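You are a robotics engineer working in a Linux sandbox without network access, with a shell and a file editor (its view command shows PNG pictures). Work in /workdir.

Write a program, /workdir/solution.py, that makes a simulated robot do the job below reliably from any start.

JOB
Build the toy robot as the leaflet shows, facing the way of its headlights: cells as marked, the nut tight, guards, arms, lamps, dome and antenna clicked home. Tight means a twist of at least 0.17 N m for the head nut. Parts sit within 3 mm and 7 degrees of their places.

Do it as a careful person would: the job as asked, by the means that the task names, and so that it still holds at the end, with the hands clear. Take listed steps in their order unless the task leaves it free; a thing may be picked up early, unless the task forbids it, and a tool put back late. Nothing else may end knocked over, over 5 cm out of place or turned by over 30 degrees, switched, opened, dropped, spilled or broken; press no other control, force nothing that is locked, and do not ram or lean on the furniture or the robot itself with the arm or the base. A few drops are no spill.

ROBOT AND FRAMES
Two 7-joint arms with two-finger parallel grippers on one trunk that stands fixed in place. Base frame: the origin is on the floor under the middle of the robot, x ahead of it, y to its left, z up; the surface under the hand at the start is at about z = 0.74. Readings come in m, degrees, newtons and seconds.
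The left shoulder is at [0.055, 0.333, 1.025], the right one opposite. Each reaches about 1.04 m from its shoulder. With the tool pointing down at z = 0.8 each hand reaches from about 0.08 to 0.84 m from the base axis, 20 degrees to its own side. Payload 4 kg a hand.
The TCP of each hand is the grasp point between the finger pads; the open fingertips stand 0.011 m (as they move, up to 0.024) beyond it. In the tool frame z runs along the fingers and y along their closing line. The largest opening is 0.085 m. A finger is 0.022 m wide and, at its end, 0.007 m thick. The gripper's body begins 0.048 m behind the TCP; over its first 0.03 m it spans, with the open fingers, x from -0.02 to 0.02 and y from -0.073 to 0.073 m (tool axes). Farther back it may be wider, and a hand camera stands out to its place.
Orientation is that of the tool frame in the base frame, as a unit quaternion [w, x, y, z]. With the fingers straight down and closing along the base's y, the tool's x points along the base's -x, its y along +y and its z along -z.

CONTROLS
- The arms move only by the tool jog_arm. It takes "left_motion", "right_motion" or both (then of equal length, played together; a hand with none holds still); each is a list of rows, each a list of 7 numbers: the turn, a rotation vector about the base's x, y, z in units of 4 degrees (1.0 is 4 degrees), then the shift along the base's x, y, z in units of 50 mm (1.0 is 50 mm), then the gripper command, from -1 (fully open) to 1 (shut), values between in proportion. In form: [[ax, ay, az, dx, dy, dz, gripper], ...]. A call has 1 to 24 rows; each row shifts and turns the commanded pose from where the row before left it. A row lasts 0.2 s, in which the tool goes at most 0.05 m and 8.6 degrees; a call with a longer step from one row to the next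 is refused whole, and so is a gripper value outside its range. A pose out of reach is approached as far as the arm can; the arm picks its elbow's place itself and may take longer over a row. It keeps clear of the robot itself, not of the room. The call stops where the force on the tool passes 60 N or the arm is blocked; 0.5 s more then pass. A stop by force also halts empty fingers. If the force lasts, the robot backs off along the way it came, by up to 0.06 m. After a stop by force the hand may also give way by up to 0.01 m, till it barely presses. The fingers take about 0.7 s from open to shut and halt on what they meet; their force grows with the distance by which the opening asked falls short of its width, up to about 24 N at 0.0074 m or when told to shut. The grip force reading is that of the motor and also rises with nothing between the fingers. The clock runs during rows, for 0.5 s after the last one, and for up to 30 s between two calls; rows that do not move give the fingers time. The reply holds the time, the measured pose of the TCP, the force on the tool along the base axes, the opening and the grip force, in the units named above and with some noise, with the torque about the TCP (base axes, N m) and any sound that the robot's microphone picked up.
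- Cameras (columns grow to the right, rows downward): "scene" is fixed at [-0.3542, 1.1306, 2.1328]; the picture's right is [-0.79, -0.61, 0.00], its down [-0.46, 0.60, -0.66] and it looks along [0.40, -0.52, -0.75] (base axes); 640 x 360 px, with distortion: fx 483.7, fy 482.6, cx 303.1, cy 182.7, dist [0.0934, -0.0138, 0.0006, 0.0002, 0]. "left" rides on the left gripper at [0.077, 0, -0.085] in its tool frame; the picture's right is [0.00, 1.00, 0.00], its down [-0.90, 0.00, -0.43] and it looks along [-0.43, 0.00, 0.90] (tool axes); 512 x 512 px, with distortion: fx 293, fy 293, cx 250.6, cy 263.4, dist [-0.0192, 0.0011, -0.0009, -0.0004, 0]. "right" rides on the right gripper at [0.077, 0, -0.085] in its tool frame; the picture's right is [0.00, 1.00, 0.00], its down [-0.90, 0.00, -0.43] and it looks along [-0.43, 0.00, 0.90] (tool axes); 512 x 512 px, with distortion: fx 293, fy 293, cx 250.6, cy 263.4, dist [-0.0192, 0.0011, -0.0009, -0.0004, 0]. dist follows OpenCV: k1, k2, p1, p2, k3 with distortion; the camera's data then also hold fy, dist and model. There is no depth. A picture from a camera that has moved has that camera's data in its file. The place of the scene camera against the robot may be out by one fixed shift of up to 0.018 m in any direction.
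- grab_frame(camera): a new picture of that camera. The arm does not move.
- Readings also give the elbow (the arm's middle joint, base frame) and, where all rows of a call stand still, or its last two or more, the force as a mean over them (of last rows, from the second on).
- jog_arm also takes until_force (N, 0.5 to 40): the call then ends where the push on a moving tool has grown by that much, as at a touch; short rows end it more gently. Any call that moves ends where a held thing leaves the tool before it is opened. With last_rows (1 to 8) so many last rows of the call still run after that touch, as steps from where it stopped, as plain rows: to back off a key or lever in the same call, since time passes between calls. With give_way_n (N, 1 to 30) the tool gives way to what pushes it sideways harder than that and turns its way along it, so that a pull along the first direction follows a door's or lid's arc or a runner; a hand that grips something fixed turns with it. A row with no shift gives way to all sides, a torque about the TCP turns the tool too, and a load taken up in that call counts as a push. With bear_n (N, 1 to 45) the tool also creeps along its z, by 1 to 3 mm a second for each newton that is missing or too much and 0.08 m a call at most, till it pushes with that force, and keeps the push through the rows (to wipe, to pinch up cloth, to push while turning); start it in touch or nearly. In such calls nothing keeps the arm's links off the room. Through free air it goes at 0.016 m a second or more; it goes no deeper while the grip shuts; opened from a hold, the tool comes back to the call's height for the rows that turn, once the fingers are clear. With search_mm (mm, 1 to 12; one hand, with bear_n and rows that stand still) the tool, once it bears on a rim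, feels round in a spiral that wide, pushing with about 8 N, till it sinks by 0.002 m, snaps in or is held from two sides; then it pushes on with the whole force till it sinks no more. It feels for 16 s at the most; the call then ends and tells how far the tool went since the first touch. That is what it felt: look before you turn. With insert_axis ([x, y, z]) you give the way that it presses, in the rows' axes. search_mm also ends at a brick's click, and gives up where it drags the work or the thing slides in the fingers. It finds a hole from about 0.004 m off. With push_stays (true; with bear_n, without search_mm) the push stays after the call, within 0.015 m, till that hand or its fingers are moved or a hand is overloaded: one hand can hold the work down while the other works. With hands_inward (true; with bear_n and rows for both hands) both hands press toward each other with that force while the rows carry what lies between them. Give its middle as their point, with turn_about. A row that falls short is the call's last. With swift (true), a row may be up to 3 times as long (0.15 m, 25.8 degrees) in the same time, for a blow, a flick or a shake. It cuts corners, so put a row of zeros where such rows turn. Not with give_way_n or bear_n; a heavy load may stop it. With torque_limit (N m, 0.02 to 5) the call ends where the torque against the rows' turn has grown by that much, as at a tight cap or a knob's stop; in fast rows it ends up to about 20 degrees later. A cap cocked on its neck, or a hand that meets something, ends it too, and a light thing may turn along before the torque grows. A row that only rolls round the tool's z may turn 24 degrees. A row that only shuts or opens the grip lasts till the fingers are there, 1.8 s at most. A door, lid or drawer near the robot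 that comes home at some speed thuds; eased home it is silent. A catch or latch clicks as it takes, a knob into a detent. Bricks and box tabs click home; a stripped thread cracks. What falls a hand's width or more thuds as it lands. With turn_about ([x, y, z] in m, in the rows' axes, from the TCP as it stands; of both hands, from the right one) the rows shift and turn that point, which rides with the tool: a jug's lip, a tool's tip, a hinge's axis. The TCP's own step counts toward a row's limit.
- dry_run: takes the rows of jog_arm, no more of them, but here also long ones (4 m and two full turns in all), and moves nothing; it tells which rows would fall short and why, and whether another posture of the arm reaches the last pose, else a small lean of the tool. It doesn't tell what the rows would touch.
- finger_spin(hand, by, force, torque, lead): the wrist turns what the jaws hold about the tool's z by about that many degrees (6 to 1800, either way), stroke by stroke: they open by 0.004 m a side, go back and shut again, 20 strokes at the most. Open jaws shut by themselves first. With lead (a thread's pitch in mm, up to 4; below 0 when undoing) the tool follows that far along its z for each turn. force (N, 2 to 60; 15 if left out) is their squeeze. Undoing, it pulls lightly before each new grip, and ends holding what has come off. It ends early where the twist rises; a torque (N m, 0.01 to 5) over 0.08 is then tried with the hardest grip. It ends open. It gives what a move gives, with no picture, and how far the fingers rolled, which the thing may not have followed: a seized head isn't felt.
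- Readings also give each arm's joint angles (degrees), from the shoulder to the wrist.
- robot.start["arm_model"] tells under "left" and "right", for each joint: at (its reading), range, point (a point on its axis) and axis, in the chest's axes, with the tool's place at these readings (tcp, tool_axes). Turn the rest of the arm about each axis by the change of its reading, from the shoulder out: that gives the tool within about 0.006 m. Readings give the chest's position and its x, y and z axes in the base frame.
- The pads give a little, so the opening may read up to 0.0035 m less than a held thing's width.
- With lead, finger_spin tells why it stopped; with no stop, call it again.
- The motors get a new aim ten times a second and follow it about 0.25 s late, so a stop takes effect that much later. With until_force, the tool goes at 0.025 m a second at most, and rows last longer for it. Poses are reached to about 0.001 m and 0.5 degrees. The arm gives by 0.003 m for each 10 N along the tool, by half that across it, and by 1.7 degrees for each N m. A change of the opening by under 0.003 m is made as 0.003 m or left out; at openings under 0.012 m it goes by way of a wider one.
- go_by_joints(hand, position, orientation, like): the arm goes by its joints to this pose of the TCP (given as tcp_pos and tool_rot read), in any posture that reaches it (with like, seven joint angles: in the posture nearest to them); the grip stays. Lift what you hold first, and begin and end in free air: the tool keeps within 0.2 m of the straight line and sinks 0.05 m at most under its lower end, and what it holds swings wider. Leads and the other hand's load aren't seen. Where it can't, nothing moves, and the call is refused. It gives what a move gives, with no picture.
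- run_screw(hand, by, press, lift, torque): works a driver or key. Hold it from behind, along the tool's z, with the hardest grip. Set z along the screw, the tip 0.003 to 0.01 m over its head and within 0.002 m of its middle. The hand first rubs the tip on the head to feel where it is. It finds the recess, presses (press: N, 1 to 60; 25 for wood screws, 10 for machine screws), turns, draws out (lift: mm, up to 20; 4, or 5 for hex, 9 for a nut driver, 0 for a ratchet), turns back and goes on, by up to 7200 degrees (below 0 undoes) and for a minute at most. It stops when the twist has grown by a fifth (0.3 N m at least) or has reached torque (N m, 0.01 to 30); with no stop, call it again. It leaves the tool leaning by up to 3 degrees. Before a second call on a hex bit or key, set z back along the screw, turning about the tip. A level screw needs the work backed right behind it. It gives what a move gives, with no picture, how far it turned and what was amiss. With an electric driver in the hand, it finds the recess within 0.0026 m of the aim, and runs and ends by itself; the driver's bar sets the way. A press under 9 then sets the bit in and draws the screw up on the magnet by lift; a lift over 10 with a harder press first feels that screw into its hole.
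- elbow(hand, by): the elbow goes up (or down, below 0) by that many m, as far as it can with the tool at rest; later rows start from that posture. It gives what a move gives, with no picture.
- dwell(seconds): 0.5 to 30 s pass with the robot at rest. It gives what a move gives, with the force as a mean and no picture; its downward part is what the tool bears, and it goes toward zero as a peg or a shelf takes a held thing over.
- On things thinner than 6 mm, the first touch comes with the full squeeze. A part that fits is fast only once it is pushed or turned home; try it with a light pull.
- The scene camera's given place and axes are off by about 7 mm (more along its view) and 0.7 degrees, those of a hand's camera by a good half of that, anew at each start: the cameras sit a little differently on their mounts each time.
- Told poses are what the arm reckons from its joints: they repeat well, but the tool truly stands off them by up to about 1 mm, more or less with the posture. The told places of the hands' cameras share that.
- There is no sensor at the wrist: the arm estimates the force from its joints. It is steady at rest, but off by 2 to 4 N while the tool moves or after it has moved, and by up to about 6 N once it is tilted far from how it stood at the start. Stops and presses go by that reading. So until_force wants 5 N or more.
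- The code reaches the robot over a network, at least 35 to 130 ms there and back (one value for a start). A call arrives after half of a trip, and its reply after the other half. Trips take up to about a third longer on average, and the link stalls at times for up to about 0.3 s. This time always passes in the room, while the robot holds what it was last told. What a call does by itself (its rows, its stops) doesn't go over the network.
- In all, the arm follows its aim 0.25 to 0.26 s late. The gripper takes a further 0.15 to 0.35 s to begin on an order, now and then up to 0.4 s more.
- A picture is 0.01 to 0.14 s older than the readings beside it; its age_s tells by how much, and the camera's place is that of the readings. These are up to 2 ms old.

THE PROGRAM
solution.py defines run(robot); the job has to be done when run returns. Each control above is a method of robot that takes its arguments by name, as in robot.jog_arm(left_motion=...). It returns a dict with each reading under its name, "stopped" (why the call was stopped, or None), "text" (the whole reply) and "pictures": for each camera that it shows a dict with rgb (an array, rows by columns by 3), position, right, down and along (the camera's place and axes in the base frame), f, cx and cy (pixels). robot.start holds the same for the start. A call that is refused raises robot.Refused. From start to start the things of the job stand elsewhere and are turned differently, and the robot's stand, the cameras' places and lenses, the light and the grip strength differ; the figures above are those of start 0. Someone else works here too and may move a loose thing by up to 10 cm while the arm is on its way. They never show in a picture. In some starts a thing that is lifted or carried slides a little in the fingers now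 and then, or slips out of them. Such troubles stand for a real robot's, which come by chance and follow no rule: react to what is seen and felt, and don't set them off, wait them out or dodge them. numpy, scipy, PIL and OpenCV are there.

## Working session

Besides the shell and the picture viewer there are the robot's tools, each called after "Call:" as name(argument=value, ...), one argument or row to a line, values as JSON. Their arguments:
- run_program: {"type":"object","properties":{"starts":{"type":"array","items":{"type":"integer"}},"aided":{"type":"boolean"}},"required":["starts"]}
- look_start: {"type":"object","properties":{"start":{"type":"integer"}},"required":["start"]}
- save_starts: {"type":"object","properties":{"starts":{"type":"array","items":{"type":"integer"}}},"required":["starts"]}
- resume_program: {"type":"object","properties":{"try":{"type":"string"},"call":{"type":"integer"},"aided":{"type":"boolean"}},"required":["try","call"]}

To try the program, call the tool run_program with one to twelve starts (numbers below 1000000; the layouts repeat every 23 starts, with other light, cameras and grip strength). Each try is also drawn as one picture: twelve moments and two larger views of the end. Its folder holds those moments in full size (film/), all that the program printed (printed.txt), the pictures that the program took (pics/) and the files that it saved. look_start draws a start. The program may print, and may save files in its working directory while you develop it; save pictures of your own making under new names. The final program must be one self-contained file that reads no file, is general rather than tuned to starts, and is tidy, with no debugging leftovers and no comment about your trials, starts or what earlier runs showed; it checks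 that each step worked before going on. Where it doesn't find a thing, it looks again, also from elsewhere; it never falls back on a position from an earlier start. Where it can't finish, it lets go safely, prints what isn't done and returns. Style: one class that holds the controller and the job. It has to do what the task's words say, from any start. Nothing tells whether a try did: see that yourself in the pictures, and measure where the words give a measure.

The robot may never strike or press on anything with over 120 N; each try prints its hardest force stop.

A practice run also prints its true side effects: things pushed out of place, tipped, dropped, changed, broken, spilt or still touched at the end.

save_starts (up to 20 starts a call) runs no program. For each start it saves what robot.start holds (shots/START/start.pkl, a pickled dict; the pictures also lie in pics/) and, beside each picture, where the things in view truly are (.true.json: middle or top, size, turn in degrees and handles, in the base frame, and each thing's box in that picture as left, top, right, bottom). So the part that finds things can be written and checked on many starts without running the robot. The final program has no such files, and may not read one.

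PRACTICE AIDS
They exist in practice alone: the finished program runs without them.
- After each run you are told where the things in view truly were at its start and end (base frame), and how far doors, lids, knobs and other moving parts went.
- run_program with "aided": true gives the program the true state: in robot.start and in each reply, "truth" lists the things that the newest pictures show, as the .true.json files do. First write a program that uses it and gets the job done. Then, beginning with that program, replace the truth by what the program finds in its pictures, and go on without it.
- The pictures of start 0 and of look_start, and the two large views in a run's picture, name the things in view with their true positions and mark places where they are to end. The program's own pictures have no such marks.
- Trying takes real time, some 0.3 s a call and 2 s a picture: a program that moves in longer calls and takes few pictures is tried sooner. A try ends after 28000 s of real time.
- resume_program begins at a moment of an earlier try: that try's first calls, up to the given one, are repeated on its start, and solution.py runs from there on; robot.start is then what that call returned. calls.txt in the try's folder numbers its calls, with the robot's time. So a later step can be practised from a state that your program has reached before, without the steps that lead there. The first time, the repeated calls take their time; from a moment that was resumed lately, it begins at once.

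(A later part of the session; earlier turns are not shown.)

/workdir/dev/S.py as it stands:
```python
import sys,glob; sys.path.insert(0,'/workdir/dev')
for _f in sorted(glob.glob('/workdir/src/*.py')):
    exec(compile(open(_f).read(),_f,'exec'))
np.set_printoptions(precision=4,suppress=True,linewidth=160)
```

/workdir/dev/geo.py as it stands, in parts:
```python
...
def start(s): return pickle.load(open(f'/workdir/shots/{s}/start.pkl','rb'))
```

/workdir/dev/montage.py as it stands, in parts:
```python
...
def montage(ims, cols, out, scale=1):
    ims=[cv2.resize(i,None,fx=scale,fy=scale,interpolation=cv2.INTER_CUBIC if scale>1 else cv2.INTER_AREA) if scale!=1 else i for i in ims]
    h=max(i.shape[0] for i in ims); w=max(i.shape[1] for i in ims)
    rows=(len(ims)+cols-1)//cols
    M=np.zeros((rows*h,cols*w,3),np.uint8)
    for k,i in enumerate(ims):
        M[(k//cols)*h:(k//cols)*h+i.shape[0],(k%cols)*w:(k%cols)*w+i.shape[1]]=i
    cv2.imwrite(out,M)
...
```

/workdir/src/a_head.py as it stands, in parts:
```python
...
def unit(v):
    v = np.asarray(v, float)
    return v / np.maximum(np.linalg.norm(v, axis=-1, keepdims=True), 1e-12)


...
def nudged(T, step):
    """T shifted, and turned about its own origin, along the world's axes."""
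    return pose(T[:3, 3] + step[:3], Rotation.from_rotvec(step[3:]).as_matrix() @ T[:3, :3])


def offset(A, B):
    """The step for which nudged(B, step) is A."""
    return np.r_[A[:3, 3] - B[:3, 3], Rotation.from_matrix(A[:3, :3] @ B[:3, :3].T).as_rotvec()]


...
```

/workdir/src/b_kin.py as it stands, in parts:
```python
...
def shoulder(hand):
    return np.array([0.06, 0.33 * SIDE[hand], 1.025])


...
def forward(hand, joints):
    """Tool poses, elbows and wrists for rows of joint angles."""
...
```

View /workdir/start0/pics/000_scene.png

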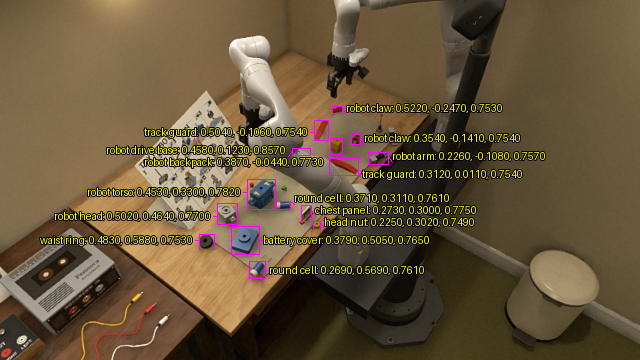

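```bash
cd /workdir/dev && cat montage.py geo.py && python -c "
from V import *
L=pickle.load(open('../runs/007_start26/log.pkl','rb'))
print([(p['name'],p['hand']) for p in L])
montage([p['rgb'][::-1,::-1,::-1].copy() for p in L],3,'../view/a.png')
for s in (23,25,26,27):
    for m in pickle.load(open(f'../runs/007_start{s}/moves.pkl','rb')): print(s,m[0],m[1],m[2].round(2),m[3],m[4:])
"; ls ../view
```

```text
import cv2, numpy as np, sys
def montage(ims, cols, out, scale=1):
    ims=[cv2.resize(i,None,fx=scale,fy=scale,interpolation=cv2.INTER_CUBIC if scale>1 else cv2.INTER_AREA) if scale!=1 else i for i in ims]
    h=max(i.shape[0] for i in ims); w=max(i.shape[1] for i in ims)
    rows=(len(ims)+cols-1)//cols
    M=np.zeros((rows*h,cols*w,3),np.uint8)
    for k,i in enumerate(ims):
        M[(k//cols)*h:(k//cols)*h+i.shape[0],(k%cols)*w:(k%cols)*w+i.shape[1]]=i
    cv2.imwrite(out,M)
if __name__=='__main__':
    out,cols,scale=sys.argv[1],int(sys.argv[2]),float(sys.argv[3])
    montage([cv2.imread(f) for f in sys.argv[4:]],cols,out,scale)
import numpy as np, cv2, pickle, json
def camK(p): return np.array([[p['f'],0,p['cx']],[0,p['fy'],p['cy']],[0,0,1.]])
def camR(p): return np.array([p['right'],p['down'],p['along']],float).T
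def ray(p,uv):
    n=cv2.undistortPoints(np.array(uv,float).reshape(-1,1,2),camK(p),np.array(p['dist'],float)).reshape(-1,2)
    d=np.c_[n,np.ones(len(n))]@camR(p).T
    return d/np.linalg.norm(d,axis=1,keepdims=True)
def onz(p,uv,z):
    d=ray(p,uv); o=np.array(p['position'])
    return o+d*((z-o[2])/d[:,2])[:,None]
def proj(p,X):
    X=np.array(X,float).reshape(-1,3)
    c=(X-np.array(p['position']))@camR(p)
    return cv2.projectPoints(c,np.zeros(3),np.zeros(3),camK(p),np.array(p['dist'],float))[0].reshape(-1,2)
def tri(obs):
    A=np.zeros((3,3));b=np.zeros(3)
    for p,uv in obs:
        d=ray(p,[uv])[0]; M=np.eye(3)-np.outer(d,d); A+=M; b+=M@np.array(p['position'])
    return np.linalg.solve(A,b)
def start(s): return pickle.load(open(f'/workdir/shots/{s}/start.pkl','rb'))
[('start', 'left'), ('start', 'right'), ('survey', 'left'), ('survey', 'right'), ('survey', 'right'), ('base', 'right'), ('base', 'right'), ('survey', 'left'), ('base', 'left'), ('base', 'left')]
23 left [   0.2   11.6   22.    83.5   -4.3   85.7 -158.1] [ 0.01  0.05 -0.04 -0.    0.    1.57] [  20.8   59.4  120.1   86.5  -57.2  117.5 -175.3] (12, 3.1, 2.7555389404296875)
23 right [ 43.   16.7  -0.5  77.8   0.2  85.5 136.5] [ 0.07 -0.23 -0.03 -0.   -0.   -1.57] [28.3 11.7 19.6 90.6 -4.1 78.3 89.1] (12, 3.1, 2.755544424057007)
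23 right [28.4 11.7 19.5 90.7 -4.  78.2 89.2] [ 0.01  0.24 -0.   -0.    0.   -0.13] [48.3 28.2 14.6 67.  -6.6 85.7 55.1] (6, 2.6000000000000005, 2.2370917797088623)
23 right [48.4 28.2 14.6 67.  -6.6 85.8 55.1] [-0.01  0.14 -0.03 -0.08 -0.02  0.52] [52.7 38.4  9.4 52.1 -2.9 91.2 64.1] (4, 1.1999999999999993, 1.3170664310455322)
23 right [52.7 38.2  9.4 52.3 -3.  91.1 64.1] [-0.07  0.02 -0.02 -0.17 -0.28  1.4 ] [53.  38.1  9.3 52.6 -2.6 90.8 64.5] (11, 1.5999999999999996, 1.6355578899383545)
23 right [53.  38.1  9.3 52.6 -2.6 90.8 64.5] [-0.06 -0.36  0.06  0.04  0.04  0.7 ] [50.7 32.1  7.9 62.1 -1.3 86.7 70.8] (9, 1.0, 0.8841571807861328)
23 left [  20.7   59.2  119.9   86.4  -57.1  117.5 -175.3] [ 0.   -0.24 -0.01  0.    0.    0.22] [  22.4   59.6  120.8   87.9  -56.9  117.1 -175.4] (9, 1.0, 0.8841602802276611)
23 left [  22.4   59.5  120.8   87.9  -56.9  117.1 -175.4] [ 0.   -0.38 -0.03  0.08 -0.02 -0.31] [  26.6   60.   122.4   90.   -56.1  117.2 -175.8] (9, 0.8999999999999986, 1.0498645305633545)
23 left [  26.6   60.   122.5   90.1  -56.1  117.2 -175.8] [-0.07 -0.32 -0.04  0.21 -0.31 -1.49] [  26.6   60.   122.5   90.1  -56.1  117.2 -175.8] (12, 0.7999999999999972, 1.1288833618164062)
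25 left [  10.3   19.5   35.4   88.3  -11.5   75.9 -153.6] [-0.03  0.06  0.03  0.   -0.    1.57] [  20.7   60.8  120.1   87.1  -58.6  117.5 -175.2] (12, 3.1, 2.3292975425720215)
25 right [ 19.4  24.7 -21.6  78.9   9.1  78.1 138.8] [-0.   -0.19  0.03  0.    0.   -1.57] [ 9.8 12.7 -3.  89.8  0.8 77.3 84.6] (12, 3.1, 2.329303741455078)
25 right [ 9.9 12.7 -3.  89.8  0.8 77.4 84.6] [-0.    0.24  0.    0.    0.   -0.13] [35.2 28.8 -8.6 66.1  4.  85.6 46.7] (6, 2.0, 1.4502489566802979)
25 right [35.1 28.7 -8.6 66.1  3.9 85.6 46.8] [ 0.05  0.08 -0.03 -0.08 -0.03  0.53] [ 41.3  45.9 -12.4  40.4  13.5  95.9  71.3] (4, 1.5, 1.0258212089538574)
25 right [ 41.2  45.7 -12.4  40.8  13.4  95.6  71.2] [ 0.05  0.09 -0.01 -0.12 -0.26  1.21] [ 43.6  47.1 -13.9  39.4  19.   92.9  86.2] (9, 1.3000000000000007, 1.2214460372924805)
25 right [ 43.5  47.1 -13.9  39.5  18.9  92.8  86.1] [-0.13 -0.38  0.07  0.06  0.14  0.21] [ 40.1  40.7 -15.2  50.6  17.9  88.5  87.1] (10, 1.5999999999999996, 1.5644900798797607)
25 left [  20.6   60.7  120.    87.1  -58.5  117.4 -175.2] [-0.   -0.24  0.    0.    0.    0.22] [  21.5   60.8  120.4   87.9  -58.2  117.4 -175.2] (10, 1.5999999999999996, 1.5644938945770264)
25 left [  21.5   60.8  120.4   87.9  -58.2  117.4 -175.2] [ 0.17 -0.32 -0.02  0.08 -0.03 -0.31] [  23.2   61.2  120.9   88.6  -58.5  117.1 -175.6] (8, 0.8999999999999986, 0.6325998306274414)
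25 left [  23.1   61.2  120.9   88.6  -58.5  117.1 -175.6] [ 0.1  -0.28 -0.03  0.22 -0.31 -1.5 ] [  64.9   58.7  112.9   98.5  -70.6   92.5 -127.3] (12, 3.099999999999998, 2.7531275749206543)
26 left [ -8.7  16.4 -22.7  85.7   6.4  79.3 165.6] [-0.02  0.23 -0.    0.   -0.    1.57] [-23.8  16.1  -0.2  84.8   0.1  79.2 113.6] (12, 3.0, 3.2760753631591797)
26 right [  8.4  22.6 -32.4  80.8  12.1  79.9 139.2] [ 0.   -0.16  0.01  0.    0.   -1.57] [ -0.1  12.6 -12.7  90.    2.8  77.6  77. ] (12, 3.0, 3.27608060836792)
26 right [  0.   12.6 -12.8  89.9   2.9  77.6  77.1] [ 0.    0.26  0.   -0.    0.   -0.  ] [ 29.9  29.6 -18.7  66.1   9.2  85.9  42.8] (6, 1.8000000000000007, 1.5512030124664307)
26 right [ 29.7  29.4 -18.7  66.3   9.1  85.7  43.1] [ 0.11  0.02 -0.03 -0.09 -0.02  0.52] [ 31.4  47.1 -20.8  39.4  19.9  96.6  75.9] (4, 1.4000000000000004, 1.2982890605926514)
26 right [ 31.3  46.9 -20.8  39.8  19.9  96.4  75.8] [-0.    0.02 -0.01 -0.12 -0.25  1.22] [ 24.3  35.8 -33.9  70.4  35.1  66.2 129. ] (9, 2.4000000000000004, 2.0115435123443604)
26 right [ 24.3  35.8 -33.8  70.3  35.   66.2 128.8] [-0.17 -0.31  0.08  0.06  0.35 -0.69] [-15.4   2.8 -27.2  94.1   1.4  83.3 138. ] (9, 3.1999999999999993, 2.229259967803955)
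26 left [-23.8  16.   -0.2  84.8   0.1  79.2 113.7] [ 0.   -0.25 -0.    0.   -0.    0.  ] [  2.2  13.1 -11.7  89.3   2.7  77.9  76. ] (9, 3.1999999999999993, 2.2292628288269043)
26 left [  2.2  13.1 -11.7  89.3   2.7  77.9  75.9] [ 0.16 -0.2  -0.02  0.08 -0.03 -0.52] [ 24.   45.9 -16.5  40.7  16.7  94.4  85.5] (6, 2.6000000000000014, 2.319453477859497)
26 left [ 24.   45.9 -16.5  40.8  16.7  94.4  85.5] [-0.05  0.02 -0.01  0.13 -0.25 -1.22] [  9.6  25.9 -33.2  86.1  28.   56.2 139.5] (9, 3.1999999999999993, 2.7404916286468506)
27 left [-36.8  33.5 -75.6  87.6  32.5  84.  140.1] [-0.02  0.23  0.02  0.    0.    1.57] [-59.   24.1 -53.1  83.4  19.1  82.   95.6] (12, 3.0, 3.4082531929016113)
27 right [-20.4  18.9 -58.8  85.1  16.1  84.9 141.5] [ 0.03 -0.08 -0.03  0.    0.   -1.57] [-17.5  15.4 -36.1  89.3   9.4  78.3  70.4] (12, 3.0, 3.4082584381103516)
27 right [-17.5  15.4 -36.2  89.3   9.4  78.2  70.5] [-0.    0.26  0.    0.    0.   -0.  ] [ 20.9  32.1 -36.1  65.9  18.3  87.2  36.6] (6, 2.6000000000000005, 2.2147631645202637)
27 right [ 20.9  32.1 -36.1  65.9  18.3  87.2  36.6] [ 0.03  0.1  -0.03 -0.09 -0.02  0.52] [ 36.5  48.6 -36.2  40.7  30.6  99.   61.2] (4, 1.5, 1.31831693649292)
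27 right [ 36.3  48.4 -36.3  41.2  30.6  98.5  60.9] [-0.07 -0.03 -0.01 -0.12 -0.26  1.22] [ 23.5  30.7 -53.2  86.7  45.3  69.  104.3] (9, 3.200000000000001, 2.7791879177093506)
27 right [ 23.5  30.6 -53.2  86.7  45.2  69.  104.3] [-0.03 -0.34  0.08  0.06  0.35 -0.69] [-39.    5.1 -53.5  93.4   4.   83.6 135.6] (8, 2.4000000000000004, 1.8992526531219482)
27 left [-58.9  24.  -53.1  83.4  19.2  82.   95.7] [-0.   -0.25 -0.    0.   -0.    0.  ] [-29.2  20.8 -57.1  88.5  17.5  80.3  61. ] (8, 2.4000000000000004, 1.8992555141448975)
27 left [-29.2  20.7 -57.1  88.5  17.5  80.3  61. ] [ 0.03 -0.19 -0.03  0.09 -0.02 -0.52] [  6.9  37.5 -55.9  71.4  34.9  88.5  61. ] (5, 1.6000000000000014, 1.690958023071289)
27 left [  6.7  37.4 -56.   71.5  34.8  88.4  61. ] [-0.07  0.03 -0.01  0.12 -0.25 -1.22] [-19.5  25.9 -84.  106.8  46.8  64.2 110.2] (9, 2.3999999999999986, 1.8806555271148682)
a.png
b.png
c.png
```

View /workdir/view/a.png

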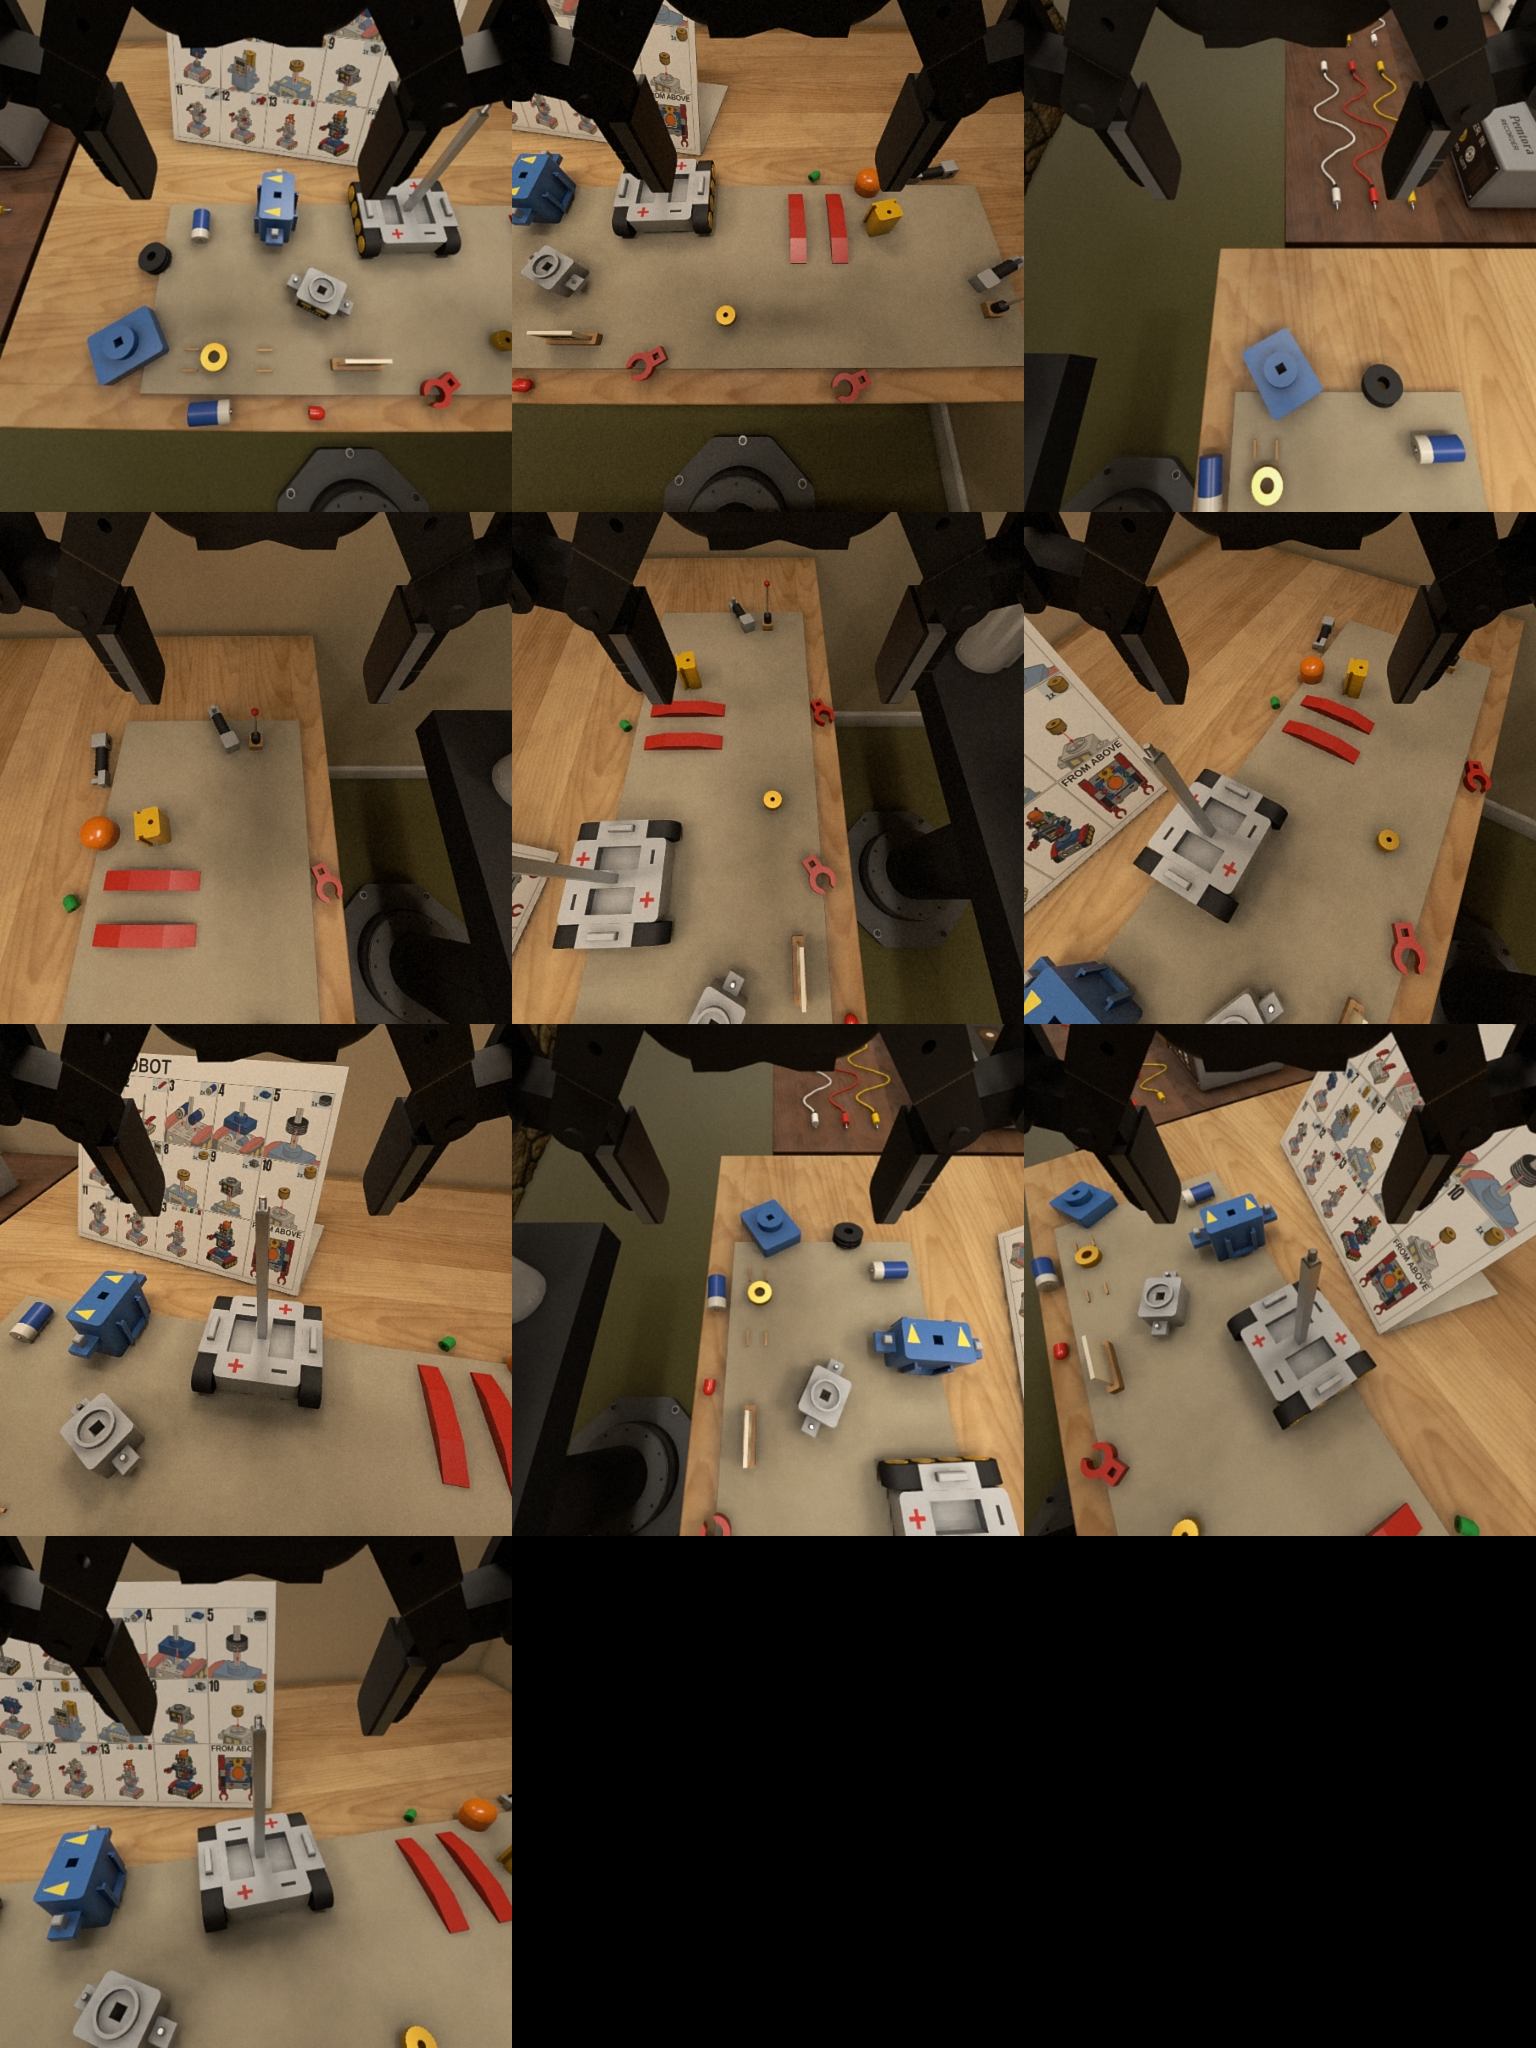

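```bash
cd /workdir/dev && cat > ikfit.py <<'E'
from S import *
import pickle,glob
from scipy.optimize import least_squares
def jacob(h,q):
    T=forward(h,q+np.r_[np.zeros((1,7)),np.eye(7)*0.01])[0]
    d=T[1:,:3,3]-T[0,:3,3]; W=T[1:,:3,:3]@T[0,:3,:3].T
    return T[0],np.c_[d,W[:,2,1],W[:,0,2],W[:,1,0]].T/0.01
def sim(h,q,D,w,n=8):
    T0=forward(h,q)[0][0]; q=q.copy()
    for k in list(range(1,n+1))+[n]:
        T,J=jacob(h,q); e=offset(nudged(T0,D*k/n),T)
        q+=w*np.linalg.pinv(J*w)@e if 0 else w*(np.linalg.pinv(J*w)@e)
    return q
def swivel(h,q):
    _,e,w=forward(h,q); a=unit(w[0]-shoulder(h)); c=unit(np.cross(UP,a)); u=e[0]-shoulder(h)
    return np.degrees(np.arctan2(u@c,u@np.cross(a,c)))
if __name__=='__main__':
    M=[m for f in sorted(glob.glob('../runs/007*/moves.pkl')) for m in pickle.load(open(f,'rb'))]
    M=[m for m in M if np.linalg.norm(offset(forward(m[0],m[3])[0][0],nudged(forward(m[0],m[1])[0][0],m[2])))<0.02]
    f=lambda x:[swivel(m[0],sim(m[0],m[1],m[2],np.exp(np.r_[0,x])))-swivel(m[0],m[3]) for m in M]
    x=least_squares(lambda x:np.r_[f(x),x],np.zeros(6),diff_step=None,max_nfev=8).x
    print(np.exp(x))
    for m,a,b in zip(M,f(np.zeros(6)),f(x)): print(m[0],'%.1f -> %.1f  err %.1f %.1f'%(swivel(m[0],m[1]),swivel(m[0],m[3]),a,b))
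E
python ikfit.py; python - <<'E'
import json
for s in range(23):
    d={t['name']:t for t in json.load(open(f'/workdir/shots/{s}/pics/000_scene.true.json'))['things']}
    import pickle
    S=pickle.load(open(f'/workdir/shots/{s}/start.pkl','rb'))
    b=d.get('robot drive base'); 
    import numpy as np
    c=np.array(b['centre']) if b else np.zeros(3)
    print(s,c[:2],b and b['yaw'],'L %.2f R %.2f'%(np.hypot(c[0]-.06,c[1]-.33),np.hypot(c[0]-.06,c[1]+.33)),'panel',d.get('chest panel',{}).get('centre'),S['left_tcp_pos'],S['right_tcp_pos'],S['left_joint angles'][6],S['right_joint angles'][6])
E
```

```text
[0.7703 1.0593 0.7183 1.1293 2.9387 0.9935]
right 2.6 -> 4.8  err -0.3 -0.2
right -3.6 -> -8.5  err 0.5 0.7
right -8.5 -> -15.6  err 0.3 -0.0
left -93.6 -> -82.4  err -10.2 -0.5
left 10.8 -> 2.9  err -0.2 -0.9
right -17.6 -> -6.3  err 0.1 0.5
right -6.3 -> -14.4  err 0.1 0.3
right -14.4 -> -22.6  err 0.1 -0.2
right -22.5 -> -24.8  err 0.2 -0.3
right -24.8 -> -4.3  err -0.2 -0.4
left 2.9 -> 6.2  err -0.1 0.1
left 6.2 -> 18.8  err 0.0 -0.1
left 18.7 -> 18.9  err -0.3 0.2
left 43.7 -> 26.8  err 0.9 0.2
right -24.3 -> -14.3  err -0.4 0.3
right -14.3 -> -25.3  err -0.9 -0.4
right -25.3 -> -34.9  err -0.3 -0.8
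right -34.8 -> -31.0  err 0.8 0.5
right -30.9 -> -7.9  err 0.3 -0.5
left 26.8 -> 25.0  err -0.5 -0.4
left 24.9 -> 38.9  err -0.2 -0.5
left 38.9 -> 35.5  err -0.2 -0.3
0 [0.458 0.123] -3.0 L 0.45 R 0.60 panel [0.273, 0.3, 0.775] [0.4197, 0.3448, 1.0912] [0.3742, -0.0359, 1.0689] 142.8 136.2
1 [0.518 0.04 ] -90.0 L 0.54 R 0.59 panel [0.373, 0.2, 0.775] [0.4496, 0.3046, 1.0867] [0.4482, -0.1022, 1.0377] 169.9 138.9
2 [0.631 0.188] 90.0 L 0.59 R 0.77 panel [0.423, 0.3, 0.775] [0.4922, 0.388, 1.0406] [0.3763, -0.0095, 1.0959] -154.1 134.8
3 [0.633 0.058] 92.0 L 0.63 R 0.69 panel [0.423, 0.15, 0.775] [0.4855, 0.244, 1.0318] [0.4468, -0.1089, 1.0457] 159.1 139.3
4 [0.492 0.079] 141.0 L 0.50 R 0.59 panel [0.323, 0.25, 0.775] [0.4179, 0.1918, 1.0987] [0.433, -0.1551, 1.1107] 154.4 144.6
5 [0.418 0.04 ] -90.0 L 0.46 R 0.51 panel [0.273, 0.2, 0.775] [0.4953, 0.2239, 1.0347] [0.4249, -0.1757, 1.066] 156.5 144.5
6 [0.418 0.14 ] -90.0 L 0.41 R 0.59 panel [0.273, 0.3, 0.775] [0.3898, 0.5401, 1.0166] [0.3761, 0.0168, 1.1102] -138.4 133.6
7 [0.581 0.024] 76.0 L 0.60 R 0.63 panel [0.423, 0.2, 0.775] [0.4331, 0.1534, 1.0652] [0.4298, -0.1634, 1.0628] 144.3 142.9
8 [0.568 0.09 ] -90.0 L 0.56 R 0.66 panel [0.423, 0.25, 0.775] [0.4781, 0.2581, 1.0833] [0.4286, -0.1673, 1.0703] 144.4 143.7
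9 [0.519 0.162] 71.0 L 0.49 R 0.67 panel [0.323, 0.3, 0.775] [0.5177, 0.5462, 1.0083] [0.3753, 0.03, 1.026] -136.4 131.5
10 [0.463 0.03 ] -72.0 L 0.50 R 0.54 panel [0.273, 0.2, 0.775] [0.4893, 0.2361, 1.0527] [0.4983, -0.217, 1.0612] 161.0 146.2
11 [0.53  0.134] 94.0 L 0.51 R 0.66 panel [0.324, 0.294, 0.775] [0.5014, 0.5608, 1.008] [0.3758, -0.0159, 1.0758] -136.9 135.0
12 [0.416 0.02 ] -89.0 L 0.47 R 0.50 panel [0.27, 0.178, 0.775] [0.4405, 0.1316, 1.0971] [0.5055, -0.3375, 1.0186] 144.3 -152.1
13 [0.518 0.14 ] -90.0 L 0.50 R 0.66 panel [0.373, 0.3, 0.775] [0.4478, 0.3069, 1.0387] [0.4473, -0.1067, 1.0576] 136.8 140.1
14 [0.458 0.191] 175.0 L 0.42 R 0.66 panel [0.284, 0.309, 0.775] [0.4512, 0.3029, 1.0444] [0.4394, -0.136, 1.0753] 136.0 141.2
15 [0.486 0.023] -86.0 L 0.53 R 0.55 panel [0.373, 0.2, 0.775] [0.4096, 0.2084, 1.0826] [0.5043, -0.2018, 1.0366] 131.5 145.0
16 [0.443 0.142] 165.0 L 0.43 R 0.61 panel [0.276, 0.302, 0.775] [0.381, 0.4977, 1.1148] [0.3753, 0.0256, 1.0758] -149.1 133.3
17 [0.566 0.045] -130.0 L 0.58 R 0.63 panel [0.373, 0.2, 0.775] [0.4936, 0.2272, 1.0528] [0.4486, -0.1028, 1.1004] 150.3 142.8
18 [ 0.418 -0.01 ] -90.0 L 0.49 R 0.48 panel [0.273, 0.15, 0.775] [0.4324, 0.1566, 1.1038] [0.4211, -0.1854, 1.1104] 142.2 142.0
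19 [0.468 0.14 ] -90.0 L 0.45 R 0.62 panel [0.323, 0.3, 0.775] [0.4349, 0.1489, 1.0707] [0.5139, -0.1753, 1.017] 145.8 141.6
20 [0.673 0.061] -66.0 L 0.67 R 0.73 panel [0.473, 0.2, 0.775] [0.4621, 0.2865, 1.0132] [0.4482, -0.1017, 1.0408] 143.4 138.5
21 [ 0.561 -0.044] 88.0 L 0.63 R 0.58 panel [0.378, 0.128, 0.775] [0.4305, 0.1616, 1.0731] [0.4413, -0.1285, 1.0735] 145.0 140.6
22 [0.468 0.1  ] -90.0 L 0.47 R 0.59 panel [0.321, 0.259, 0.775] [0.5097, 0.188, 1.0306] [0.4608, -0.2874, 1.0316] 143.7 153.5
```

```bash
cd /workdir/dev && python -c "
from V import *
montage([geo.start(s)['pictures']['left' if s%2 else 'right']['rgb'][::-1,::-1,::-1].copy() for s in range(23)],6,'../view/a.png',0.55)
"
```

```text
(no output)
```

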